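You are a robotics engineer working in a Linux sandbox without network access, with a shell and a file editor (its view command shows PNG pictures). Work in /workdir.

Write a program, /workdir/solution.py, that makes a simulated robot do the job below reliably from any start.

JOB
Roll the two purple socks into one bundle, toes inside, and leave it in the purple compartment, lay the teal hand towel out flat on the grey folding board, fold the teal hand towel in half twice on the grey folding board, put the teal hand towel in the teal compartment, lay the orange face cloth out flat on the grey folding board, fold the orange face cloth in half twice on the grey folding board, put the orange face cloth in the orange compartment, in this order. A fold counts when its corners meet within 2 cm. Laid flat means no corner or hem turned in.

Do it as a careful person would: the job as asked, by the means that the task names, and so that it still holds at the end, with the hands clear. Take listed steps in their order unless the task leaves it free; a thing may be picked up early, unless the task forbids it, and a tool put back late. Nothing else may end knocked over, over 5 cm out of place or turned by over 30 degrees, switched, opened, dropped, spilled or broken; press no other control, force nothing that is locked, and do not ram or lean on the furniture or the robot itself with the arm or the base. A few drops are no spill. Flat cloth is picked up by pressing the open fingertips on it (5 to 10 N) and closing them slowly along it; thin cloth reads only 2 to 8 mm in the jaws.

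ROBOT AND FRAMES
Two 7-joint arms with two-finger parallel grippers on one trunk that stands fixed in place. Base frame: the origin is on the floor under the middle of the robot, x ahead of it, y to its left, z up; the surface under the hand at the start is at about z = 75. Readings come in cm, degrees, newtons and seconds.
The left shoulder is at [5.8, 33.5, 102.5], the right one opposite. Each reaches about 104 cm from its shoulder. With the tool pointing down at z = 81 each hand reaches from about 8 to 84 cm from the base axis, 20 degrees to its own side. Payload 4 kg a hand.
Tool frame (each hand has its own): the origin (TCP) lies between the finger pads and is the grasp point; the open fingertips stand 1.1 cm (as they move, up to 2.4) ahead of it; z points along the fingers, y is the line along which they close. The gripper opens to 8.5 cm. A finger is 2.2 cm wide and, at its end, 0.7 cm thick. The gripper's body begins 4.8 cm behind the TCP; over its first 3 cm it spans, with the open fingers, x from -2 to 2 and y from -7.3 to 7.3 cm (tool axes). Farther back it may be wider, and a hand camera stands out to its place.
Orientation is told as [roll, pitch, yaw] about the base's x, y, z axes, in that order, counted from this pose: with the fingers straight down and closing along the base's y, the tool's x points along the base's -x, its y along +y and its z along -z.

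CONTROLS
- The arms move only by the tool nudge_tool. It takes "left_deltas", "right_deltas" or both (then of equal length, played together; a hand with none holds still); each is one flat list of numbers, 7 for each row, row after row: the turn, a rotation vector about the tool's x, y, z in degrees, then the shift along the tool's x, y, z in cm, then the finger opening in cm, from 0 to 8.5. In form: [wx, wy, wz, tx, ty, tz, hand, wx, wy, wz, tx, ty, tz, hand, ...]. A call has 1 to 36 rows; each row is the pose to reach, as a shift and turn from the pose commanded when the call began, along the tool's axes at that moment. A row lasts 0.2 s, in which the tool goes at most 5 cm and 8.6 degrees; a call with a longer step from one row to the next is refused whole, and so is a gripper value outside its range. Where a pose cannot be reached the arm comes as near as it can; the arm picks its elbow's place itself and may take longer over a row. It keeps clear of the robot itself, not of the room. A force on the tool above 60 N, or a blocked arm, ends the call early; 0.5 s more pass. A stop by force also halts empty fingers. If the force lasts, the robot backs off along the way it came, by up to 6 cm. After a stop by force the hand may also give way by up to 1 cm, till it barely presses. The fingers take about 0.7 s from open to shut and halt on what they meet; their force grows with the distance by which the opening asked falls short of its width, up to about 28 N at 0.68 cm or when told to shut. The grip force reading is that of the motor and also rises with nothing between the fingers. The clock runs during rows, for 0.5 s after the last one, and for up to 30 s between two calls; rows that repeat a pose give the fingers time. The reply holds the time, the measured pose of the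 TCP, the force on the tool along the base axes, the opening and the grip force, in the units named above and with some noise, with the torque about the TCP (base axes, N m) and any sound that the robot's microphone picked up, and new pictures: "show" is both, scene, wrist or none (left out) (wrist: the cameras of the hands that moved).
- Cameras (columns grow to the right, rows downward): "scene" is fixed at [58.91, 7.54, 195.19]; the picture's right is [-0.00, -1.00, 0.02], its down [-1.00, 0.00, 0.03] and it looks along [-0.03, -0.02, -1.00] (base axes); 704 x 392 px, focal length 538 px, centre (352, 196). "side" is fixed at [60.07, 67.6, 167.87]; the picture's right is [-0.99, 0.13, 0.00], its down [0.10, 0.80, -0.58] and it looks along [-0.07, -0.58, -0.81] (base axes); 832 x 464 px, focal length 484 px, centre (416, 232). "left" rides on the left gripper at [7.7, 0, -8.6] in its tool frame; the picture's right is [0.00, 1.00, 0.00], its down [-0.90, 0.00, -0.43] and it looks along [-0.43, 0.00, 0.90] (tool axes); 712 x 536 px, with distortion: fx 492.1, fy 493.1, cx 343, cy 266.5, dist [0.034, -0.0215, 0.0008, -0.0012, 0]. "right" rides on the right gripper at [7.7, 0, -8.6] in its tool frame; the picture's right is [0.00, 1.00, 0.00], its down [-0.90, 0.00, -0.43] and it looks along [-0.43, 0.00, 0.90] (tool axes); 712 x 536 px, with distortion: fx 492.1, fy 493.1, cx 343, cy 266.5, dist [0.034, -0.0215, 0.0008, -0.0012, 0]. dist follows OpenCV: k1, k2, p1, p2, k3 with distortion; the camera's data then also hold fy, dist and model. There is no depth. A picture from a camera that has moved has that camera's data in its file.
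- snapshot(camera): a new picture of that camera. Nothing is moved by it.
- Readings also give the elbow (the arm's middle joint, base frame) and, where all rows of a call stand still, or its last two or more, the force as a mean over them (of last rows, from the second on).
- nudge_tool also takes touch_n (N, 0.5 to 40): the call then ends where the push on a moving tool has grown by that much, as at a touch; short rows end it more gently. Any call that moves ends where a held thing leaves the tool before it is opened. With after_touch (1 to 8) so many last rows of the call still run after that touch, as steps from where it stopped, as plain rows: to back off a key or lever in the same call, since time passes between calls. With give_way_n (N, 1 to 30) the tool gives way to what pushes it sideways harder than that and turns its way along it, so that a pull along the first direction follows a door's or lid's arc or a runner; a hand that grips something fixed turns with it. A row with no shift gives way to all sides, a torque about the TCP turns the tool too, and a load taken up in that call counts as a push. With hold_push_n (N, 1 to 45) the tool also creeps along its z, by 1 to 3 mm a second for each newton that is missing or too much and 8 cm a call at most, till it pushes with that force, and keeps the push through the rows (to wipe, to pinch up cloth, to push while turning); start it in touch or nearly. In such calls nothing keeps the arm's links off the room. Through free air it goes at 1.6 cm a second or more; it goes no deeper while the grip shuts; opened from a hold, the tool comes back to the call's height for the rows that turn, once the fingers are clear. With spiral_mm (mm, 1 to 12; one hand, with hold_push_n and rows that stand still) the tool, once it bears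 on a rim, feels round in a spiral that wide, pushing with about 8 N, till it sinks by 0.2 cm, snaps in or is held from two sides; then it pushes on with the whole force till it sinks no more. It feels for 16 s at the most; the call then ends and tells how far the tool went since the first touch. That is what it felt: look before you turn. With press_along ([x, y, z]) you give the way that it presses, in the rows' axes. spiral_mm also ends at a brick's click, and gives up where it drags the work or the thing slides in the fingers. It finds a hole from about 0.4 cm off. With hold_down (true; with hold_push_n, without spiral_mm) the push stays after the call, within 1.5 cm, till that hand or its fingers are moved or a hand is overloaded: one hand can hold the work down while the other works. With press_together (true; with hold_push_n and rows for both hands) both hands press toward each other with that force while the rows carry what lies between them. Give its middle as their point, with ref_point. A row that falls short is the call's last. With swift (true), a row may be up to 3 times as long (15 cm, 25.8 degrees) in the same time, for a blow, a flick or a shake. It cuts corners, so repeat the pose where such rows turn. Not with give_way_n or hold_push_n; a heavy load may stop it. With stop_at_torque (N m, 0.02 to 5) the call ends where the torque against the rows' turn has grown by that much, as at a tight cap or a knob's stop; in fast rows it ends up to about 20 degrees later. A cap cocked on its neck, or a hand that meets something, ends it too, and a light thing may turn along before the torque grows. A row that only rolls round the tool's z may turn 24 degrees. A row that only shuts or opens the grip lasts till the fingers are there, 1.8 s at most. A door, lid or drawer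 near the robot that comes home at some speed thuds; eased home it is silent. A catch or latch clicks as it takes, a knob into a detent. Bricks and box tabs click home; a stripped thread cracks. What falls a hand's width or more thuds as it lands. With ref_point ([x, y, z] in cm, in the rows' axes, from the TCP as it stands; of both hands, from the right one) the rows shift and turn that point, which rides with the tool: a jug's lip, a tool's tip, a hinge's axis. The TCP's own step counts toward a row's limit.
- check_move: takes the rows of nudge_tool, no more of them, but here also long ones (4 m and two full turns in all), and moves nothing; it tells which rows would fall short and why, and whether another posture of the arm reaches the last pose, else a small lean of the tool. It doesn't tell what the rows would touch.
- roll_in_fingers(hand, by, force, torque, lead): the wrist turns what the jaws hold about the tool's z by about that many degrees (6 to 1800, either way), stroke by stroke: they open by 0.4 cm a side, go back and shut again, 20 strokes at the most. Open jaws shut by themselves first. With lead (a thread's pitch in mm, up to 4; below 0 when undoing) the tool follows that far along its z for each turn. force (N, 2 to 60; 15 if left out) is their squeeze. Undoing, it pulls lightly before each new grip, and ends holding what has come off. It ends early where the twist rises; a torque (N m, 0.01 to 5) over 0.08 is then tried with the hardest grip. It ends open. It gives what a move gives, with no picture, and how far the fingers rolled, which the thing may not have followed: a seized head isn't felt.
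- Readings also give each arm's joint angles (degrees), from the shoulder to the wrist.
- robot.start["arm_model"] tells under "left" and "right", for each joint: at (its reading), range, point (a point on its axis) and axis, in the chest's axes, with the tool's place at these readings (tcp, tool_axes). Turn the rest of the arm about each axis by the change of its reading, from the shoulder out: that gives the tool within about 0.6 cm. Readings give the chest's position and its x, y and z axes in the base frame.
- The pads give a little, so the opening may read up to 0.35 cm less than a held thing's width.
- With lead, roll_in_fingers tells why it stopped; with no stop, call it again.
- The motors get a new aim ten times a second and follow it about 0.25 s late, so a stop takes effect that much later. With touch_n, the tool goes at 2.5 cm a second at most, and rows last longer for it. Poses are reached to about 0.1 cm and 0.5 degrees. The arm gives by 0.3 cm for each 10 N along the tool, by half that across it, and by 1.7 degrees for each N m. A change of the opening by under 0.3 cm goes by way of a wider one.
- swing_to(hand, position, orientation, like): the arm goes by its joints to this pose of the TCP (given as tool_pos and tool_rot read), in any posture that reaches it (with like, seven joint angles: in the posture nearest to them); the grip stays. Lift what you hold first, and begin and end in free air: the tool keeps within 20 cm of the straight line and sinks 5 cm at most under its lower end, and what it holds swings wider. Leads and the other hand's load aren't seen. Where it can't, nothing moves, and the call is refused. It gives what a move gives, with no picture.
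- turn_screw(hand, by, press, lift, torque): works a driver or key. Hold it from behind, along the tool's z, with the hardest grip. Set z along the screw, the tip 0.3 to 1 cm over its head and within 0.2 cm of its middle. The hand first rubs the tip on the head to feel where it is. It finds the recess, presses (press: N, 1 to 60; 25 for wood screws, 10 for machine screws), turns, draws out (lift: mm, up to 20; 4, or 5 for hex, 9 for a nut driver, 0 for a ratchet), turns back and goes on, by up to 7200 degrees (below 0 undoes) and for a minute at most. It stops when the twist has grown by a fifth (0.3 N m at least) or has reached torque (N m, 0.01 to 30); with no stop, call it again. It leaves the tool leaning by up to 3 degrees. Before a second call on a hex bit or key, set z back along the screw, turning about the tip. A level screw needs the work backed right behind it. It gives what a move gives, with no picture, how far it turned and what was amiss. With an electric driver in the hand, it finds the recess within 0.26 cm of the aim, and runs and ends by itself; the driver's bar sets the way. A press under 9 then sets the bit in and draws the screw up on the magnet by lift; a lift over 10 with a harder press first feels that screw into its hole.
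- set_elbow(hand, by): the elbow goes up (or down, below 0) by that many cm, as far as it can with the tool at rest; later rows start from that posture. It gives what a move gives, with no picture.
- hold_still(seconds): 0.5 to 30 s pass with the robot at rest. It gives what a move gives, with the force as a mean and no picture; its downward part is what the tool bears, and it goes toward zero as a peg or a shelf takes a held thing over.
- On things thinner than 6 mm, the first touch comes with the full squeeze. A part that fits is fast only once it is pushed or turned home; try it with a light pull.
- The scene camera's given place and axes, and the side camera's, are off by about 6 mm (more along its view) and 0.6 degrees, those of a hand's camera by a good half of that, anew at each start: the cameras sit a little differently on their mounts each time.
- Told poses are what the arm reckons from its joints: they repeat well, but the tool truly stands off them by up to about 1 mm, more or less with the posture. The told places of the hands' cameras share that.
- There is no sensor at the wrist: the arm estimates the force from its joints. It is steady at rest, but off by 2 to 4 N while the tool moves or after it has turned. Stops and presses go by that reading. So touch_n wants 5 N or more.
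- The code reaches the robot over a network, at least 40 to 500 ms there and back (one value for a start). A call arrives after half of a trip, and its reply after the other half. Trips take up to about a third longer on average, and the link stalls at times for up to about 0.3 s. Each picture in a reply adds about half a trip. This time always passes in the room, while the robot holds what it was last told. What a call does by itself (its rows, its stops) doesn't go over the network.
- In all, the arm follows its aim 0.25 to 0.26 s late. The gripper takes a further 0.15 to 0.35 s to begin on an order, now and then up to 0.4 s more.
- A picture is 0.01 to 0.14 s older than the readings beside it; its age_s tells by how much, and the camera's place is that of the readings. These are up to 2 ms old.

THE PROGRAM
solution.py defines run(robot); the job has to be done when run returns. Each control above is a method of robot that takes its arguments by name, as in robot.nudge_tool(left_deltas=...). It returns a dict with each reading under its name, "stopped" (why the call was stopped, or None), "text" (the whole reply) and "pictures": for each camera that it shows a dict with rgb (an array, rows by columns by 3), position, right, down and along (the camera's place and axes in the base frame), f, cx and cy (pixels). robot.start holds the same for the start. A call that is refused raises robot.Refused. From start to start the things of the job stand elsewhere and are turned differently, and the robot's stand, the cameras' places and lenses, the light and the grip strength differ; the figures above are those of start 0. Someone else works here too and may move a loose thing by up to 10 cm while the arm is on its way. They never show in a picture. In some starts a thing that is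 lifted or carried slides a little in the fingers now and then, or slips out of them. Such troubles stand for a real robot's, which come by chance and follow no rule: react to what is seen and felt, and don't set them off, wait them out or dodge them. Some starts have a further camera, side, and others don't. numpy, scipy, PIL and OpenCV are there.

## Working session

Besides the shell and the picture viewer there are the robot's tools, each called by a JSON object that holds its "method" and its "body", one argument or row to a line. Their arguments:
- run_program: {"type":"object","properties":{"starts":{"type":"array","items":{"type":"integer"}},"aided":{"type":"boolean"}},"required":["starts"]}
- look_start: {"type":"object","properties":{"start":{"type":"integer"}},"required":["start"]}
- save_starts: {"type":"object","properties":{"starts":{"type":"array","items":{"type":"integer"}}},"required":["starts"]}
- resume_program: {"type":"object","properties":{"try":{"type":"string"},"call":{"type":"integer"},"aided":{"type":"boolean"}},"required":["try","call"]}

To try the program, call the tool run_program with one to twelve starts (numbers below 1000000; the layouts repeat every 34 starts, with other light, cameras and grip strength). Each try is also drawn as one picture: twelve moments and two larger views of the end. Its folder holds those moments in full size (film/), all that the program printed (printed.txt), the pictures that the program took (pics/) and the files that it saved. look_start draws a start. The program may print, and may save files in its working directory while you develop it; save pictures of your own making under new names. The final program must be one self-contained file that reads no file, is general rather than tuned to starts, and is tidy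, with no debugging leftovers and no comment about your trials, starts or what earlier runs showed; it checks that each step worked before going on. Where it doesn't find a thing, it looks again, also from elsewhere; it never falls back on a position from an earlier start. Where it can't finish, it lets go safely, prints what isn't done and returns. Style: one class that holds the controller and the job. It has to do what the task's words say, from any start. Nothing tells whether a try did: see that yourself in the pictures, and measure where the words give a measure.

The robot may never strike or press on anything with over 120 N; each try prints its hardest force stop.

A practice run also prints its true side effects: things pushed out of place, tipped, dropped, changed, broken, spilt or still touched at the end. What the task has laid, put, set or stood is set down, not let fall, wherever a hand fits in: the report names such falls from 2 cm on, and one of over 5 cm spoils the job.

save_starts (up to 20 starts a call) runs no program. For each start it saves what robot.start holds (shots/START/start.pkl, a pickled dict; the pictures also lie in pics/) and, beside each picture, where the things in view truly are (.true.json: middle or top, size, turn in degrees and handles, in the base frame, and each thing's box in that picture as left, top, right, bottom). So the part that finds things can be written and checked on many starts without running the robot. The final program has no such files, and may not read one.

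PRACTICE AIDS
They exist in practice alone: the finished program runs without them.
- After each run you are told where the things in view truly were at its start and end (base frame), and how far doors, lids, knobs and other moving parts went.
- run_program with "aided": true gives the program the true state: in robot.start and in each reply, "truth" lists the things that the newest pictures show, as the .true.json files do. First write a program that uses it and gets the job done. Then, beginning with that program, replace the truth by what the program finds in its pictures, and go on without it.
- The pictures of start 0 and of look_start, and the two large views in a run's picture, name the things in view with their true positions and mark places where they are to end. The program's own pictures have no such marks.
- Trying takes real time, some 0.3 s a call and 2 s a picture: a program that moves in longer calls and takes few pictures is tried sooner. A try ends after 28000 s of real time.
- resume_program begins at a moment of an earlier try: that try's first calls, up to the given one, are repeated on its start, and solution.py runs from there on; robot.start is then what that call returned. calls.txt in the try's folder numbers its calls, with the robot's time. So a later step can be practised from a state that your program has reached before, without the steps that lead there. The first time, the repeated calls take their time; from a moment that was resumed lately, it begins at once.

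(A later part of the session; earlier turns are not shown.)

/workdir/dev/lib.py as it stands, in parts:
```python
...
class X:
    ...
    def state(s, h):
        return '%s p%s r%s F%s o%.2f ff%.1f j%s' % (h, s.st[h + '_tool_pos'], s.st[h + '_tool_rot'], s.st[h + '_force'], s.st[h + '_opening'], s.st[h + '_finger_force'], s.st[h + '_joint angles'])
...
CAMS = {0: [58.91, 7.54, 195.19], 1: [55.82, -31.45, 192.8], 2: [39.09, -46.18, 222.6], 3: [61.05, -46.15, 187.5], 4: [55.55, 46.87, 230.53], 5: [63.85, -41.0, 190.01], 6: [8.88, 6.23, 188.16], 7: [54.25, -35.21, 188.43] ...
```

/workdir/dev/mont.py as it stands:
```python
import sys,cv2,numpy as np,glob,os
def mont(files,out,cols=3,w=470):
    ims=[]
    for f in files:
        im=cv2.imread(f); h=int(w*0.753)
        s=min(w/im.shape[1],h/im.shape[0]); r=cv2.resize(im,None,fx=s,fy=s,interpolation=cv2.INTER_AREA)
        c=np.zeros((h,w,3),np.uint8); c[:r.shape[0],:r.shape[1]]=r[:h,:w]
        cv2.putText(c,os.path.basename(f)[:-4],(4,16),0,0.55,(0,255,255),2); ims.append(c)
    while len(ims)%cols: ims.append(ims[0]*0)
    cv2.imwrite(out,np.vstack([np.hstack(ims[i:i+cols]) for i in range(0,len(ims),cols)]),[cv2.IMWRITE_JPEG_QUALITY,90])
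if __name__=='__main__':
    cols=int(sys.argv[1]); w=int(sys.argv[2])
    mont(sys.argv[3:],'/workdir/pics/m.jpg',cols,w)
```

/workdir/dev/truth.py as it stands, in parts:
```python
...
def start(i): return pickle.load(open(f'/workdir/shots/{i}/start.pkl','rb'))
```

View /workdir/pics/m.jpg

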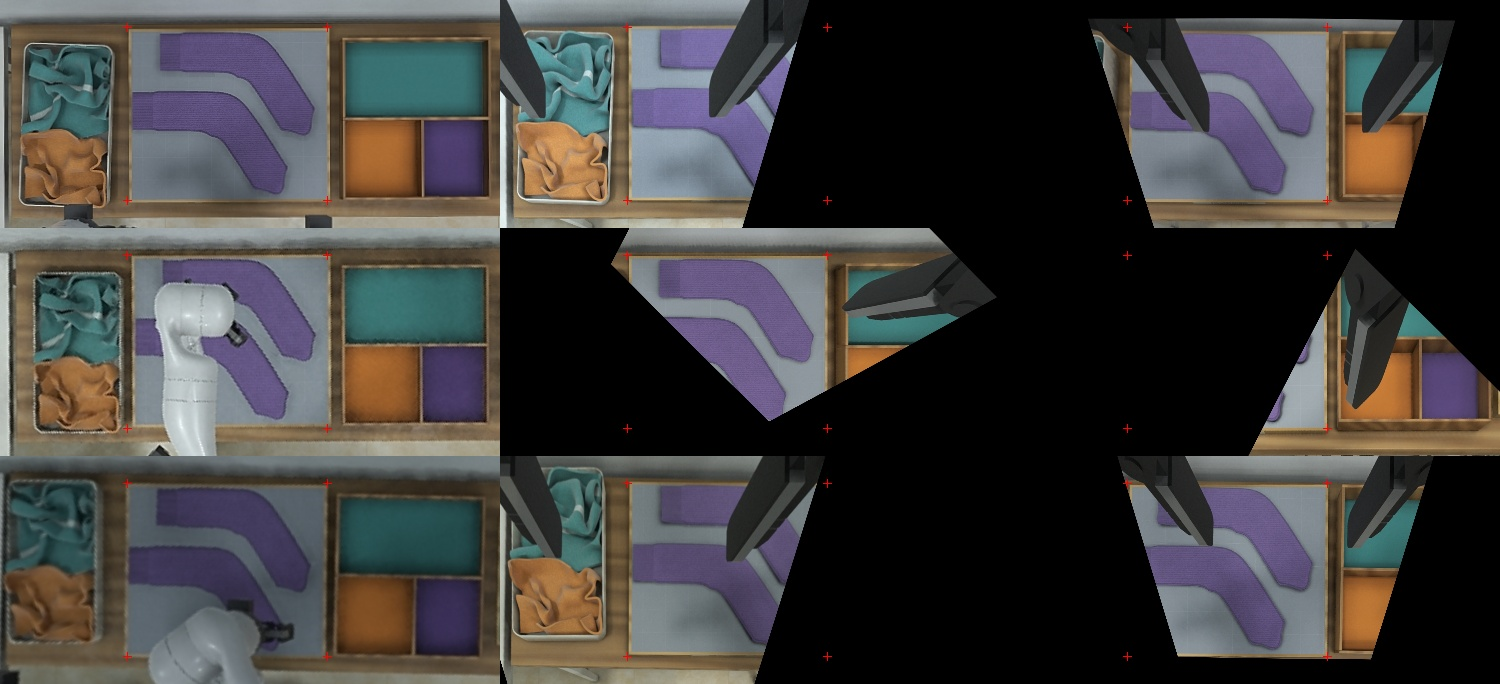

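```bash
cd /workdir; cat > dev/core.py <<'E'
import cv2
import numpy as np
from scipy import ndimage
from scipy.spatial.transform import Rotation

HANDS = ('left', 'right')
SIDE = {'left': 1, 'right': -1}
OPEN = 8.5
UP = np.array([0.0, 0.0, 1.0])
DOWN = np.diag([-1.0, 1.0, -1.0])
CAMERA = np.array([7.7, 0.0, -8.6])
CELL = 0.1


def vec(*values):
    return np.array(values, float)


def at(point, z):
    return vec(point[0], point[1], z)


def unit(v):
    return v / max(np.linalg.norm(v), 1e-9)


def way(degrees):
    return vec(np.cos(np.radians(degrees)), np.sin(np.radians(degrees)), 0)


def heading(v):
    return float(np.degrees(np.arctan2(v[1], v[0])))


def turn(axis, degrees):
    return Rotation.from_rotvec(unit(axis) * np.radians(degrees)).as_matrix()


def attitude(yaw, lean=0.0, toward=0.0):
    """Tool axes: turned by yaw, the fingers then leaning toward a heading."""
    return turn(way(toward - 90), lean) @ turn(UP, yaw) @ DOWN


def angle_between(a, b):
    return float(np.degrees(Rotation.from_matrix(a.T @ b).magnitude()))


def tip_ahead(opening):
    return 2.4 - 1.3 * (opening / OPEN) ** 2


def over(tip, axes, opening):
    """The TCP that puts the fingertips' middle over tip and their lowest edge at its height."""
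    low = 1.0 * abs(axes[2, 0]) + (opening / 2 + 0.6) * abs(axes[2, 1])
    return tip + low * UP - tip_ahead(opening) * axes[:, 2]


class Job:
    def __init__(self, robot):
        self.robot = robot
        self.state = dict(robot.start)
        self.grip = {hand: OPEN for hand in HANDS}
        self.origin, self.axes = np.zeros(3), np.eye(3)

    def pos(self, hand):
        return self.axes.T @ (vec(*self.state[hand + '_tool_pos']) - self.origin)

    def rot(self, hand):
        told = Rotation.from_euler('xyz', self.state[hand + '_tool_rot'], degrees=True)
        return self.axes.T @ told.as_matrix() @ DOWN

    def tip(self, hand):
        return self.pos(hand) + tip_ahead(self.grip[hand]) * self.rot(hand)[:, 2]

    def shoulder(self, hand):
        return self.axes.T @ (vec(6.0, 33.5 * SIDE[hand], 102.5) - self.origin)

    def reaches(self, hand, point, axes, margin=0.0):
        arm = point - 31.0 * axes[:, 2] - self.shoulder(hand)
        span = np.linalg.norm(arm)
        if not 30 < span < 71.5 - margin:
            return False
        along = arm / span
        rise = unit(UP - along * along[2])
        bend = np.arccos((span ** 2 + 31.4 ** 2 - 42.1 ** 2) / (2 * span * 31.4))
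        forearm = along * np.cos(bend) - rise * np.sin(bend) * 0.85
        return unit(forearm) @ axes[:, 2] > np.cos(np.radians(110 - margin))

    def within_reach(self, hand, points, axes):
        """The attitude nearest to axes that reaches all points, leaning about the closing line if that does it."""
        points = np.atleast_2d(points)
        outward = way(heading(points.mean(0) - self.shoulder(hand)) - 90)
        for lean in range(0, 62, 2):
            options = [turn(axes[:, 1], s * lean) @ axes for s in (1, -1)]
            options.append(turn(outward, max(lean - 14, 0)) @ axes)
            for option in options:
                if all(self.reaches(hand, p, option) for p in points):
                    return option
        return turn(outward, 50) @ axes

    def call(self, name, **args):
        reply = getattr(self.robot, name)(**args)
        self.state.update(reply)
        return reply

    def move(self, paths, step=4.6, spin=8.2, close=9.0, show=None, **options):
        """Take the hands through their waypoints (position, axes, opening; None keeps one)."""
        now = {h: (self.pos(h), self.rot(h), self.grip[h]) for h in paths}
        base, rows = dict(now), {h: [] for h in paths}
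        for k in range(max(map(len, paths.values()))):
            goal, count = {}, 1
            for h, path in paths.items():
                given = (tuple(path[k]) if k < len(path) else ()) + (None,) * 3
                goal[h] = tuple(old if new is None else new for old, new in zip(now[h], given))
                count = max(count, np.linalg.norm(goal[h][0] - now[h][0]) / step,
                            angle_between(now[h][1], goal[h][1]) / spin, abs(goal[h][2] - now[h][2]) / close)
            count = int(np.ceil(count - 1e-6))
            for h in paths:
                (p0, r0, g0), (p1, r1, g1) = now[h], goal[h]
                swing = Rotation.from_matrix(r0.T @ r1).as_rotvec()
                for f in np.arange(1, count + 1) / count:
                    rows[h].append((p0 + f * (p1 - p0), r0 @ Rotation.from_rotvec(f * swing).as_matrix(), g0 + f * (g1 - g0)))
            now = goal
        total, first = len(next(iter(rows.values()))), 0
        while first < total:
            last = first + 1
            while last < min(total, first + 36) and all(angle_between(base[h][1], rows[h][last][1]) < 170 for h in paths):
                last += 1
            args = dict(options, show=show) if show and last == total else dict(options)
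            for h in paths:
                p0, r0, _ = base[h]
                flat = []
                for p, r, g in rows[h][first:last]:
                    flat += [*Rotation.from_matrix(r0.T @ r).as_rotvec(degrees=True), *(r0.T @ (p - p0)), np.clip(g, 0, OPEN)]
                args[h + '_deltas'] = [round(float(x), 4) for x in flat]
                base[h] = rows[h][last - 1]
                self.grip[h] = base[h][2]
            reply = self.call('nudge_tool', **args)
            if reply['stopped'] or any(np.linalg.norm(self.pos(h) - base[h][0]) > 2.5 for h in paths):
                return False
            first = last
        return True

    def project(self, picture, points):
        d = points @ self.axes.T + self.origin - picture['position']
        depth = d @ picture['along']
        x, y = (d @ picture[k] / np.maximum(depth, 1e-3) for k in ('right', 'down'))
        r2 = x * x + y * y
        if 'dist' in picture:
            k1, k2, p1, p2, k3 = picture['dist']
            q = 1 + r2 * (k1 + r2 * (k2 + r2 * k3))
            x, y = (x * q + 2 * p1 * x * y + p2 * (r2 + 2 * x * x), y * q + p1 * (r2 + 2 * y * y) + 2 * p2 * x * y)
        return picture['cx'] + picture['f'] * x, picture['cy'] + picture.get('fy', picture['f']) * y, (depth > 1) & (r2 < 2.5)

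    def sample(self, picture, points, fingers=False):
        col, row, seen = self.project(picture, points)
        height, width = picture['rgb'].shape[:2]
        seen &= (col > 1) & (col < width - 2) & (row > 1) & (row < height - 2)
        if fingers:
            seen &= (row < 330) | (np.abs(col - picture['cx']) < 135)
        rgb = cv2.remap(picture['rgb'], col.astype('f4'), row.astype('f4'), cv2.INTER_LINEAR)
        return rgb, seen

    @staticmethod
    def colour(rgb, name):
        r, g, b = np.moveaxis(np.log(cv2.GaussianBlur(rgb.astype('f4'), (0, 0), 1.0) + 4), -1, 0)
        if name == 'purple':
            return (b + r - 2 * g > 0.26) & (b - g > 0.2)
        if name == 'teal':
            return (g - r > 0.24) & (g - b > -0.2)
        return (r - b > 0.5) & (r - g > 0.2)
E
cat > dev/dev.py <<'E'

import time, pickle
class Dev(Job):
    def __init__(s, robot):
        s.t0 = time.time(); s.f = open('log.txt', 'w'); s.k = 0; s.n = 0; s.tr = {}
        super().__init__(robot)
        s.keep(robot.start)
    def keep(s, r):
        new = {}
        for t in r.get('truth') or []:
            new.setdefault(t['name'] + ('T' if 'top' in t else ''), []).append(t)
        s.tr.update(new)
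    def true_board(s):
        b = s.tr['grey folding boardT'][0]
        s.origin = vec(*b['top']); s.axes = turn(UP, b['yaw'] + 90)
    def L(s, p): return (np.array(p, float) - s.origin) @ s.axes
    def corners(s, name, i=0): return s.L(s.tr[name][i]['own_corners'])
    def log(s, *a):
        with np.printoptions(precision=1, suppress=True, linewidth=200):
            print('[%5.1f %4d #%d]' % (s.state['clock'], time.time() - s.t0, s.n), *a, file=s.f, flush=True)
    def tell(s, name):
        for t in s.tr.get(name, []):
            s.log('TRUE', name, np.round(s.L(t['own_corners']), 1).tolist(), 'open', t['lies_open'], 'top %.1f' % (t['top_z'] - s.origin[2]))
    def call(s, name, **args):
        r = super().call(name, **args); s.n += 1; s.keep(r)
        hs = [h for h in HANDS if h + '_deltas' in args]
        o = [' .', name[:5], {k: v for k, v in args.items() if not k.endswith('deltas')} or '']
        for h in hs:
            o += [len(args[h + '_deltas']) // 7, h[0], s.pos(h), 'F', np.array(r[h + '_force']), 'o%.2f' % r[h + '_opening'], 'j467', np.array(r[h + '_joint angles'])[[3, 5, 6]].astype(int)]
        s.log(*o)
        for l in r['text'].split('\n'):
            if not l.startswith(('left_', 'right_', 'clock', 'chest', 'left joints', 'right joints')): s.log('   !', l[:200])
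        return r
    def save(s, tag, rgb):
        s.k += 1; cv2.imwrite('d%02d_%s.jpg' % (s.k, tag), np.ascontiguousarray(rgb[:, :, ::-1]), [cv2.IMWRITE_JPEG_QUALITY, 92])
    def keep_pics(s, tag):
        for c, p in s.state['pictures'].items(): s.save(tag + '_' + c, p['rgb'])
def which(robot):
    p = robot.start['pictures']['scene']['position']
    return min(CAMS, key=lambda k: np.linalg.norm(np.array(CAMS[k]) - p))
E
grep '^CAMS' dev/lib.py >> dev/dev.py
cat > dev/e3.py <<'E'

U, W = np.meshgrid(np.arange(24, -24, -CELL), np.arange(27, -27, -CELL), indexing='ij')
def grid(z): return np.stack([U, W, U * 0 + z], -1)
class Ex(Dev):
    def pinch(s, spec, push=7, up=5, show=None):
        s.move({h: [(over(p, R, w) + up * UP, R, w), (over(p, R, w) + 1.5 * UP,), (over(p, R, w) + .3 * UP,)] for h, (p, R, w) in spec.items()})
        return s.move({h: [(), (), (), (None, None, 0), ()] for h in spec}, close=0.8, hold_push_n=push, show=show)
    def top(s, hands=HANDS, z=0.3, u=-3, hgt=38, tag='top'):
        paths = {}
        for h in hands:
            R = attitude(90 * SIDE[h], 25, -90 * SIDE[h])
            paths[h] = [(at(s.pos(h), max(s.pos(h)[2], 12)), None, None), (vec(u, 14 * SIDE[h], hgt) - R @ CAMERA, R, OPEN), ()]
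        s.move(paths, step=9, spin=16, swift=True, show='wrist')
        out = np.zeros(U.shape + (3,), 'u1'); seen = np.zeros(U.shape, bool)
        for h in hands:
            rgb, ok = s.sample(s.state['pictures'][h], grid(z), True)
            use = ok & (~seen | (W * SIDE[h] > 0)); out[use] = rgb[use]; seen |= ok
        s.save(tag, out); return out
    def stack(s):
        pl = vec(11.3, 12.5, .3); pr = vec(-2.6, -11.3, .3)
        s.pinch({'left': (pl, s.within_reach('left', pl, attitude(0)), 2.5), 'right': (pr, s.within_reach('right', pr, attitude(-56)), 2.5)})
        d = vec(-12.3, 6, 0)
        s.move({h: [(s.pos(h) + 4 * UP,), (s.pos(h) + d + 4 * UP,), (s.pos(h) + d + .8 * UP,), (None, None, 3), (), (), (s.pos(h) + d + 10 * UP,)] for h in HANDS}, step=2.5)
    def path(s, t):
        if t < 17: return vec(-17, -11.4, 0) + t * way(34), 34
        r = 8.0; arc = r * np.radians(56); c = vec(-17, -11.4, 0) + 17 * way(34) + r * way(124)
        if t < 17 + arc:
            a = 34 + np.degrees((t - 17) / r); return c - r * way(a + 90), a
        return c - r * way(180) + (t - 17 - arc) * way(90), 90
    def rear(s, t0, tag):
        p, a = s.path(t0 + 4)
        s.move({'right': [(at(p + 1.5 * way(a - 90), 17), attitude(a - 90), OPEN), ()]}, step=9, spin=16, swift=True, show='wrist')
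        rgb, ok = s.sample(s.state['pictures']['right'], grid(0.6), True)
        s.keep_pics(tag); s.tell('purple sock')
        m = s.colour(rgb, 'purple') & ok
        P = grid(0)[m]
        for t in np.arange(t0 - 4, 45, .2):
            p, a = s.path(t); d = P - p; k = (np.abs(d @ way(a)) < .1) & (np.abs(d @ way(a + 90)) < 7)
            if k.sum() > 50:
                k = (np.abs(d @ way(a) - 1.5) < 1.5) & (np.abs(d @ way(a + 90)) < 7)
                return t, (d[k] @ way(a + 90)).mean()
        return 45, 0
    def socks(s, back, fwd, w0, dw, lens, hold):
        s.stack()
        s.move({'left': [(vec(-12, 32, 30),)]}, step=9, swift=True)
        t = 0; h = 'right'
        for i, l in enumerate(lens):
            t, off = s.rear(t, 'look%d' % i)
            if t > 36: break
            p, a = s.path(t); p = p + off * way(a + 90); w = w0 + dw * i
            s.log('flip', i, 'rear', t, off)
            R = attitude(a - 90, back, a)
            g = p + way(a) * (w / 2 * np.cos(np.radians(back)) - 1.0)
            s.move({h: [(over(g, R, w) + 5 * UP, R, w), (over(g, R, w) + 1.5 * UP,), (over(g, R, w) + .2 * UP,)]})
            if hold:
                s.move({h: [(), (), (), (None, None, 0), ()]}, close=0.8, hold_push_n=6, show='wrist')
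            else:
                s.move({h: [(over(g, R, w) - .1 * UP,), ()] + [(over(g, R, x) - .1 * UP, R, x) for x in np.linspace(w, 0, 7)[1:]] + [(), ()]}, show='wrist')
            s.keep_pics('grip%d' % i)
            p1, a1 = s.path(t + l); p2, a2 = s.path(t + 2 * l - 2)
            R1 = attitude(a1 - 90); R2 = attitude(a2 - 90, fwd, a2 + 180); th = .6 + .35 * i
            s.move({h: [(over(at(.6 * g + .4 * p1, .6 * l), R1, 0), R1), (over(at(p1 + .5 * way(a1), l - .5), attitude(a1 - 90, fwd / 2, a1 + 180), 0), attitude(a1 - 90, fwd / 2, a1 + 180)), (over(at(p2, th), R2, 0), R2), ()]}, step=2, show='wrist')
            s.keep_pics('put%d' % i)
            o = s.state[h + '_opening'] + 2; q = s.pos(h) + (o / 2 - .3) * UP * np.sin(np.radians(fwd))
            s.move({h: [(q, None, o), (), (), (q - 5 * R2[:, 2],), (q - 5 * R2[:, 2] + 4 * UP,)]}, step=2.5)
            t += l
        s.rear(min(t, 34), 'end')
        s.call('snapshot', camera='side'); s.tell('purple sock')
    def clear(s):
        pl = vec(1, 8, .3); pr = vec(4, -12, .3)
        s.pinch({'left': (pl, attitude(0), 4), 'right': (pr, s.within_reach('right', pr, attitude(0)), 4)})
        s.move({'left': [(vec(-8, 14, 26),), (vec(-30, 25, 26),), (None, None, 5), (), (), (vec(-8, 25, 26),)], 'right': [(vec(-8, -18, 26), attitude(0)), (vec(-30, -30, 26),), (None, None, 5), (), (), (vec(-12, -30, 26),)]})
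    def towel(s, name, c0, mode, n=2):
        C = s.corners(name); g = C[c0] + unit(at(C.mean(0) - C[c0], 0)) * 3.2; g[2] = -.7
        R = s.within_reach('left', g, attitude(90))
        s.move({'left': [(at(g, 15), R, 3)]}); s.pinch({'left': (g, R, 3)})
        D = 40 if 'teal' in name else 33
        R = s.within_reach('left', [at(g, D + 3), vec(-4, 14, D + 3)], attitude(90, 25, -30))
        R2 = attitude(90, 20, -90)
        s.move({'left': [(at(g, 15),), (vec(-2, g[1], D + 3), R), (vec(-4, -6, D + 3), R), (vec(-4, -6, D - 2), R), (vec(-4, 10, D - 19), R2), (vec(-4, 22, D - 26), R2)],
                'right': [(vec(-10, -35, 30),), (), (), (), (), (vec(-3, -17.4, 27), attitude(-90, 25, 90), OPEN)]}, show='both')
        s.keep_pics('drag'); s.tell(name)
        C = s.corners(name); e = C[(c0 + 2) % 4]; g = at(e + 2.0 * unit(at(s.pos('left') - e, 0)), 0.2)
        R = s.within_reach('right', g, attitude(-90 if mode else 0))
        s.move({'right': [(at(g, 10), R, 3)]}); s.pinch({'right': (g, R, 3)}, show='wrist'); s.keep_pics('pinch')
        half = D / 2 - 1
        Rs = {h: s.within_reach(h, vec(0, half * SIDE[h], 28), attitude(90 * SIDE[h], 25, -90 * SIDE[h])) for h in HANDS}
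        s.move({h: [(vec(0, (half - 3) * SIDE[h], 28) - 2.4 * Rs[h][:, 2], Rs[h]), (vec(0, half * SIDE[h], 28) - 2.4 * Rs[h][:, 2],), (), ()] for h in HANDS}, show='both')
        s.call('snapshot', camera='side'); s.keep_pics('diag'); s.tell(name)
        s.move({h: [(vec(u, half * SIDE[h], z) - 2.4 * Rs[h][:, 2],) for u, z in ((8, 24), (7, 20), (-5, 7), (-13, 1.2))] + [(None, None, 3), (), ()] for h in HANDS}, step=3)
        s.top(); s.tell(name)
        C = s.corners(name)
        for pair in ((0, 3), (1, 2), (0, 1), (2, 3)):
            s.log(pair, np.linalg.norm(C[pair[0]] - C[pair[1]]))
        pair = [c0, 3 - c0] if 'teal' in name else [c0, max(((c0 + 1) % 4, (c0 + 3) % 4), key=lambda k: C[k][2])]
        spec = {}
        for h, k in zip(HANDS, pair):
            d = unit(at(C[(k + 2) % 4] - C[k], 0)) if k == c0 else unit(at(C.mean(0) - C[k], 0))
            g = at(C[k] + 2.2 * d, .2); spec[h] = (g, s.within_reach(h, g, attitude(0)), 2.5)
        s.move({h: [(at(g, 10), R, w)] for h, (g, R, w) in spec.items()}); s.pinch(spec, show='wrist'); s.keep_pics('pinch')
        half = 15.5 if 'teal' in name else 10
        R = attitude(0, 15, 0)
        s.move({h: [(s.pos(h) + 8 * UP,), (vec(0, (half - 3) * SIDE[h], 30), R), (vec(0, half * SIDE[h], 30),), (), ()] for h in HANDS}, show='both')
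        s.call('snapshot', camera='side'); s.keep_pics('curtain'); s.tell(name)
        s.move({h: [(vec(11, half * SIDE[h], 27),), (vec(9, half * SIDE[h], 23),), (vec(-7, half * SIDE[h], 9), attitude(0)), (vec(-16, half * SIDE[h], 3),), (None, None, 3), (), ()] for h in HANDS}, step=3)
        s.top(); s.tell(name)

def run(robot):
    s = Ex(robot); k = which(robot); s.true_board()
    if k == 6: s.socks(0, 40, 4, .4, [5, 5.5, 6, 7, 8, 8], True)
    if k == 9: s.socks(15, 45, 4, .4, [5, 5.5, 6, 7, 8, 8], False)
    if k == 14: s.socks(10, 45, 6, .4, [5, 5.5, 6, 7, 8, 8], False)
    if k == 3: s.clear(); s.towel('teal hand towel', 1, 0)
    if k == 24: s.clear(); s.towel('orange face cloth', 1, 1)
E
cat dev/core.py dev/dev.py dev/e3.py > solution.py; python3 -m py_compile solution.py
```

```text
(no output)
```

{"method": "run_program", "body": {
  "starts": [6,9,14,3,24],
  "aided": true
}}

```text
start 6: the program ran to its end; ended at 103 s after 36 calls; force stops 0; side effects: none; picture: runs/005_start6/film.png
truly, at the start (base frame, cm): purple compartment top [43.9, -50.0, 75.5], turned -90.0 degrees; purple sock middle [49.7, 1.7, 76.5], its own corners (two of the hem, then the upper outer ends) [[36.5, -12.2, 76.8], [57.6, -2.5, 76.3], [58.6, 19.9, 76.4], [50.5, 19.9, 76.7]], the middle of its top edge [47.6, 0.3, 76.4], 100% lying open; purple sock middle [62.5, -4.3, 76.5], its own corners (two of the hem, then the upper outer ends) [[49.3, -18.2, 76.8], [70.4, -8.5, 76.3], [71.4, 13.9, 76.4], [63.3, 13.9, 76.7]], the middle of its top edge [60.4, -5.7, 76.4], 100% lying open; teal hand towel middle [62.5, 34.1, 77.1], its own corners [[50.6, 42.9, 76.2], [53.9, 25.1, 75.7], [68.8, 25.3, 79.9], [70.7, 43.5, 77.6]], 36% lying open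; grey folding board top [53.5, -1.2, 76.2], turned -90.0 degrees; teal compartment top [61.1, -41.5, 75.5], turned -90.0 degrees; orange face cloth middle [43.9, 33.6, 77.0], its own corners [[48.6, 41.6, 81.5], [37.7, 42.5, 76.6], [39.1, 28.3, 80.9], [49.4, 25.0, 75.7]], 45% lying open; orange compartment top [43.9, -34.3, 75.5], turned -90.0 degrees; grey folding board middle [53.5, -1.2, 75.6], turned -90.0 degrees; cream wash tray middle [54.0, 34.1, 76.7], turned -88.0 degrees; wooden linen sorter middle [52.5, -41.5, 76.6], turned -90.0 degrees
truly, at the end (base frame, cm): purple compartment top [43.9, -50.0, 75.5], turned -90.0 degrees; purple sock middle [53.8, 9.1, 77.9], its own corners (two of the hem, then the upper outer ends) [[51.3, 8.5, 78.0], [58.5, 1.9, 78.7], [58.5, 19.5, 76.4], [50.3, 19.6, 76.6]], the middle of its top edge [50.4, 5.4, 80.8], 48% lying open; purple sock middle [53.0, 8.3, 78.2], its own corners (two of the hem, then the upper outer ends) [[53.3, 7.0, 79.9], [57.4, 7.2, 78.5], [58.1, 16.9, 77.1], [52.4, 18.5, 76.8]], the middle of its top edge [49.1, 6.7, 81.5], 38% lying open; teal hand towel middle [62.5, 34.1, 77.1], its own corners [[50.6, 42.9, 76.2], [53.9, 25.1, 75.7], [68.8, 25.3, 79.9], [70.7, 43.5, 77.6]], 36% lying open; grey folding board top [53.5, -1.2, 76.2], turned -90.0 degrees; teal compartment top [61.1, -41.5, 75.5], turned -90.0 degrees; orange face cloth middle [43.9, 33.6, 77.0], its own corners [[48.6, 41.6, 81.5], [37.7, 42.5, 76.6], [39.1, 28.3, 80.9], [49.4, 25.0, 75.7]], 45% lying open; orange compartment top [43.9, -34.3, 75.5], turned -90.0 degrees; grey folding board middle [53.5, -1.2, 75.6], turned -90.0 degrees; cream wash tray middle [54.0, 34.1, 76.7], turned -88.0 degrees

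start 9: the program ran to its end; ended at 109 s after 36 calls; force stops 0; side effects: none; picture: runs/005_start9/film.png
truly, at the start (base frame, cm): purple compartment top [43.9, -45.0, 75.5], turned -90.0 degrees; purple sock middle [49.7, 6.7, 76.5], its own corners (two of the hem, then the upper outer ends) [[36.5, -7.2, 76.8], [57.6, 2.5, 76.3], [58.6, 24.9, 76.4], [50.5, 24.9, 76.7]], the middle of its top edge [47.6, 5.3, 76.4], 100% lying open; purple sock middle [62.5, 0.7, 76.5], its own corners (two of the hem, then the upper outer ends) [[49.3, -13.2, 76.8], [70.4, -3.5, 76.3], [71.4, 18.9, 76.4], [63.3, 18.9, 76.7]], the middle of its top edge [60.4, -0.7, 76.4], 100% lying open; teal hand towel middle [62.8, 36.9, 77.1], its own corners [[51.5, 46.4, 76.2], [53.7, 28.5, 75.7], [68.6, 27.8, 79.9], [71.6, 45.8, 77.6]], 36% lying open; grey folding board top [53.5, 3.8, 76.2], turned -90.0 degrees; teal compartment top [61.1, -36.5, 75.5], turned -90.0 degrees; orange face cloth middle [44.3, 37.6, 77.0], its own corners [[49.4, 45.3, 81.5], [38.6, 46.8, 76.6], [39.1, 32.5, 80.9], [49.2, 28.7, 75.7]], 45% lying open; orange compartment top [43.9, -29.3, 75.5], turned -90.0 degrees; grey folding board middle [53.5, 3.8, 75.6], turned -90.0 degrees; cream wash tray middle [54.4, 37.4, 76.7], turned -92.0 degrees; wooden linen sorter middle [52.5, -36.5, 76.6], turned -90.0 degrees
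truly, at the end (base frame, cm): purple compartment top [43.9, -45.0, 75.5], turned -90.0 degrees; purple sock middle [52.8, 9.7, 77.1], its own corners (two of the hem, then the upper outer ends) [[53.3, 10.2, 77.9], [57.0, 2.1, 76.3], [58.7, 24.4, 76.4], [50.6, 24.6, 76.6]], the middle of its top edge [47.4, 5.2, 76.3], 72% lying open; purple sock middle [52.2, 9.7, 77.3], its own corners (two of the hem, then the upper outer ends) [[51.7, 4.7, 78.3], [54.4, 2.2, 76.8], [58.4, 21.9, 77.0], [52.7, 23.6, 76.9]], the middle of its top edge [45.9, 6.2, 77.3], 58% lying open; teal hand towel middle [62.8, 36.9, 77.1], its own corners [[51.5, 46.4, 76.2], [53.7, 28.5, 75.7], [68.6, 27.8, 79.9], [71.6, 45.8, 77.6]], 36% lying open; grey folding board top [53.5, 3.8, 76.2], turned -90.0 degrees; teal compartment top [61.1, -36.5, 75.5], turned -90.0 degrees; orange face cloth middle [44.3, 37.6, 77.0], its own corners [[49.4, 45.3, 81.5], [38.6, 46.8, 76.6], [39.1, 32.5, 80.9], [49.2, 28.7, 75.7]], 45% lying open; orange compartment top [43.9, -29.3, 75.5], turned -90.0 degrees; grey folding board middle [53.5, 3.8, 75.6], turned -90.0 degrees; cream wash tray middle [54.4, 37.4, 76.7], turned -92.0 degrees

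start 14: the program ran to its end; ended at 125 s after 36 calls; force stops 0; side effects: none; picture: runs/005_start14/film.png
truly, at the start (base frame, cm): purple compartment top [43.9, -45.0, 75.5], turned -90.0 degrees; purple sock middle [49.7, 6.7, 76.5], its own corners (two of the hem, then the upper outer ends) [[36.5, -7.2, 76.8], [57.6, 2.5, 76.3], [58.6, 24.9, 76.4], [50.5, 24.9, 76.7]], the middle of its top edge [47.6, 5.3, 76.4], 100% lying open; purple sock middle [62.5, 0.7, 76.5], its own corners (two of the hem, then the upper outer ends) [[49.3, -13.2, 76.8], [70.4, -3.5, 76.3], [71.4, 18.9, 76.4], [63.3, 18.9, 76.7]], the middle of its top edge [60.4, -0.7, 76.4], 100% lying open; teal hand towel middle [59.0, 38.0, 77.1], its own corners [[47.2, 46.8, 76.2], [50.4, 29.0, 75.7], [65.3, 29.2, 79.9], [67.3, 47.4, 77.6]], 36% lying open; grey folding board top [53.5, 3.8, 76.2], turned -90.0 degrees; teal compartment top [61.1, -36.5, 75.5], turned -90.0 degrees; orange face cloth middle [40.5, 37.5, 77.0], its own corners [[45.2, 45.5, 81.5], [34.2, 46.4, 76.6], [35.6, 32.2, 80.9], [45.9, 28.9, 75.7]], 44% lying open; orange compartment top [43.9, -29.3, 75.5], turned -90.0 degrees; cream wash tray middle [50.6, 38.0, 76.7], turned -88.0 degrees; grey folding board middle [53.5, 3.8, 75.6], turned -90.0 degrees; wooden linen sorter middle [52.5, -36.5, 76.6], turned -90.0 degrees
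truly, at the end (base frame, cm): purple compartment top [43.9, -45.0, 75.5], turned -90.0 degrees; purple sock middle [53.5, 9.6, 77.1], its own corners (two of the hem, then the upper outer ends) [[54.9, 9.0, 81.3], [57.5, 2.5, 76.3], [58.7, 24.9, 76.4], [50.5, 24.9, 76.7]], the middle of its top edge [47.9, 5.2, 76.3], 71% lying open; purple sock middle [53.8, 11.1, 77.5], its own corners (two of the hem, then the upper outer ends) [[53.7, 10.6, 77.7], [57.5, 7.4, 77.0], [59.4, 22.7, 77.3], [53.0, 24.0, 77.3]], the middle of its top edge [48.6, 7.2, 78.0], 51% lying open; teal hand towel middle [59.0, 38.0, 77.1], its own corners [[47.2, 46.8, 76.2], [50.4, 29.0, 75.7], [65.3, 29.2, 79.9], [67.3, 47.4, 77.6]], 36% lying open; grey folding board top [53.5, 3.8, 76.2], turned -90.0 degrees; teal compartment top [61.1, -36.5, 75.5], turned -90.0 degrees; orange face cloth middle [40.5, 37.5, 77.0], its own corners [[45.2, 45.5, 81.5], [34.2, 46.4, 76.6], [35.6, 32.2, 80.9], [45.9, 28.9, 75.7]], 44% lying open; orange compartment top [43.9, -29.3, 75.5], turned -90.0 degrees; grey folding board middle [53.5, 3.8, 75.6], turned -90.0 degrees; cream wash tray middle [50.6, 38.0, 76.7], turned -88.0 degrees

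start 3: the program ran to its end; ended at 72 s after 22 calls; force stops 0; side effects: bed sock on the floor; bed sock on the floor; picture: runs/005_start3/film.png
truly, at the start (base frame, cm): purple compartment top [48.9, -50.0, 75.5], turned -90.0 degrees; purple sock middle [54.7, 1.7, 76.5], its own corners (two of the hem, then the upper outer ends) [[41.5, -12.2, 76.8], [62.6, -2.5, 76.3], [63.6, 19.9, 76.4], [55.5, 19.9, 76.7]], the middle of its top edge [52.6, 0.3, 76.4], 100% lying open; purple sock middle [67.5, -4.3, 76.5], its own corners (two of the hem, then the upper outer ends) [[54.3, -18.2, 76.8], [75.4, -8.5, 76.3], [76.4, 13.9, 76.4], [68.3, 13.9, 76.7]], the middle of its top edge [65.4, -5.7, 76.4], 100% lying open; teal hand towel middle [67.1, 35.2, 77.1], its own corners [[55.5, 44.2, 76.2], [58.4, 26.4, 75.7], [73.3, 26.3, 79.9], [75.6, 44.4, 77.6]], 35% lying open; grey folding board top [58.5, -1.2, 76.2], turned -90.0 degrees; teal compartment top [66.1, -41.5, 75.5], turned -90.0 degrees; orange face cloth middle [48.6, 35.1, 77.0], its own corners [[53.4, 43.0, 81.5], [42.5, 44.1, 76.6], [43.6, 29.8, 80.9], [53.9, 26.4, 75.7]], 44% lying open; orange compartment top [48.9, -34.3, 75.5], turned -90.0 degrees; cream wash tray middle [58.7, 35.3, 76.7], turned -89.0 degrees; grey folding board middle [58.5, -1.2, 75.6], turned -90.0 degrees
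truly, at the end (base frame, cm): purple compartment top [48.9, -50.0, 75.5], turned -90.0 degrees; purple sock middle [28.9, 25.1, 0.7], its own corners (two of the hem, then the upper outer ends) [[21.2, 11.6, 3.9], [33.8, 24.4, 1.5], [38.2, 37.9, 0.5], [32.8, 40.4, 0.2]], the middle of its top edge [26.0, 24.1, 0.2], 75% lying open; teal hand towel middle [57.9, 14.9, 77.3], its own corners [[64.7, 25.6, 75.3], [48.0, 15.0, 76.5], [53.6, 5.0, 77.3], [55.6, -1.6, 76.5]], 42% lying open; grey folding board top [58.5, -1.2, 76.2], turned -90.0 degrees; teal compartment top [66.1, -41.5, 75.5], turned -90.0 degrees; orange face cloth middle [49.0, 35.0, 76.9], its own corners [[56.3, 42.8, 80.7], [42.5, 44.1, 76.5], [43.6, 29.8, 80.8], [53.9, 26.4, 75.6]], 50% lying open; orange compartment top [48.9, -34.3, 75.5], turned -90.0 degrees; grey folding board middle [58.5, -1.2, 75.6], turned -90.0 degrees; cream wash tray middle [58.7, 35.3, 76.7], turned -89.0 degrees; wooden linen sorter middle [57.5, -41.5, 76.6], turned -90.0 degrees

start 24: the program ran to its end; ended at 72 s after 22 calls; force stops 0; side effects: bed sock on the floor; bed sock on the floor; picture: runs/005_start24/film.png
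truly, at the start (base frame, cm): purple compartment top [48.9, -50.0, 75.5], turned -90.0 degrees; purple sock middle [54.7, 1.7, 76.5], its own corners (two of the hem, then the upper outer ends) [[41.5, -12.2, 76.8], [62.6, -2.5, 76.3], [63.6, 19.9, 76.4], [55.5, 19.9, 76.7]], the middle of its top edge [52.6, 0.3, 76.4], 100% lying open; purple sock middle [67.5, -4.3, 76.5], its own corners (two of the hem, then the upper outer ends) [[54.3, -18.2, 76.8], [75.4, -8.5, 76.3], [76.4, 13.9, 76.4], [68.3, 13.9, 76.7]], the middle of its top edge [65.4, -5.7, 76.4], 100% lying open; teal hand towel middle [68.2, 34.8, 77.1], its own corners [[56.6, 44.0, 76.2], [59.2, 26.2, 75.7], [74.1, 25.8, 79.9], [76.7, 43.9, 77.6]], 35% lying open; grey folding board top [58.5, -1.2, 76.2], turned -90.0 degrees; teal compartment top [66.1, -41.5, 75.5], turned -90.0 degrees; orange face cloth middle [49.6, 35.0, 77.0], its own corners [[54.6, 42.8, 81.5], [43.7, 44.1, 76.6], [44.6, 29.9, 80.9], [54.8, 26.2, 75.7]], 45% lying open; orange compartment top [48.9, -34.3, 75.5], turned -90.0 degrees; grey folding board middle [58.5, -1.2, 75.6], turned -90.0 degrees; cream wash tray middle [59.7, 35.1, 76.7], turned -90.0 degrees; wooden linen sorter middle [57.5, -41.5, 76.6], turned -90.0 degrees
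truly, at the end (base frame, cm): purple compartment top [48.9, -50.0, 75.5], turned -90.0 degrees; purple sock middle [28.8, 26.8, 0.6], its own corners (two of the hem, then the upper outer ends) [[28.1, 8.0, 1.1], [33.5, 27.5, 2.0], [30.9, 44.6, 0.6], [26.3, 43.9, 0.2]], the middle of its top edge [26.6, 24.3, 0.1], 79% lying open; teal hand towel middle [68.1, 34.8, 77.1], its own corners [[54.8, 43.3, 75.8], [59.2, 26.2, 75.6], [74.1, 25.8, 79.9], [76.7, 43.9, 77.5]], 36% lying open; grey folding board top [58.5, -1.2, 76.2], turned -90.0 degrees; teal compartment top [66.1, -41.5, 75.5], turned -90.0 degrees; orange face cloth middle [56.7, 11.1, 77.6], its own corners [[65.8, 14.0, 77.1], [44.6, 17.5, 76.6], [58.7, 20.6, 76.5], [60.0, 1.1, 76.5]], 45% lying open; orange compartment top [48.9, -34.3, 75.5], turned -90.0 degrees; grey folding board middle [58.5, -1.2, 75.6], turned -90.0 degrees; cream wash tray middle [59.7, 35.1, 76.7], turned -90.0 degrees; wooden linen sorter middle [57.5, -41.5, 76.6], turned -90.0 degrees
```

```bash
cd /workdir/runs; ls 005_start6 | tr '\n' ' '; for k in 6 9 14 3 24; do tail -1 005_start$k/log.txt | cut -c1-20; done; python3 /workdir/dev/mont.py 6 260 005_start6/d*_{look,grip,put}*.jpg 2>&1 | tail -1;  python3 /workdir/dev/mont.py 6 260 $(ls 005_start6/d*.jpg | head -18) $(ls 005_start14/d*.jpg | head -18)
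```

```text
calls.txt d01_look0_right.jpg d02_grip0_right.jpg d03_put0_right.jpg d04_look1_right.jpg d05_grip1_right.jpg d06_put1_right.jpg d07_look2_right.jpg d08_grip2_right.jpg d09_put2_right.jpg d10_look3_right.jpg d11_grip3_right.jpg d12_put3_right.jpg d13_look4_right.jpg d14_grip4_right.jpg d15_put4_right.jpg d16_look5_right.jpg d17_grip5_right.jpg d18_put5_right.jpg d19_end_right.jpg film film.png log.txt pics printed.txt solution.py [102.4  523 #36] TRU
[108.1  506 #36] TRU
[124.7  659 #36] TRU
[ 71.9  253 #22] TRU
[ 71.5  224 #22] TRU
```

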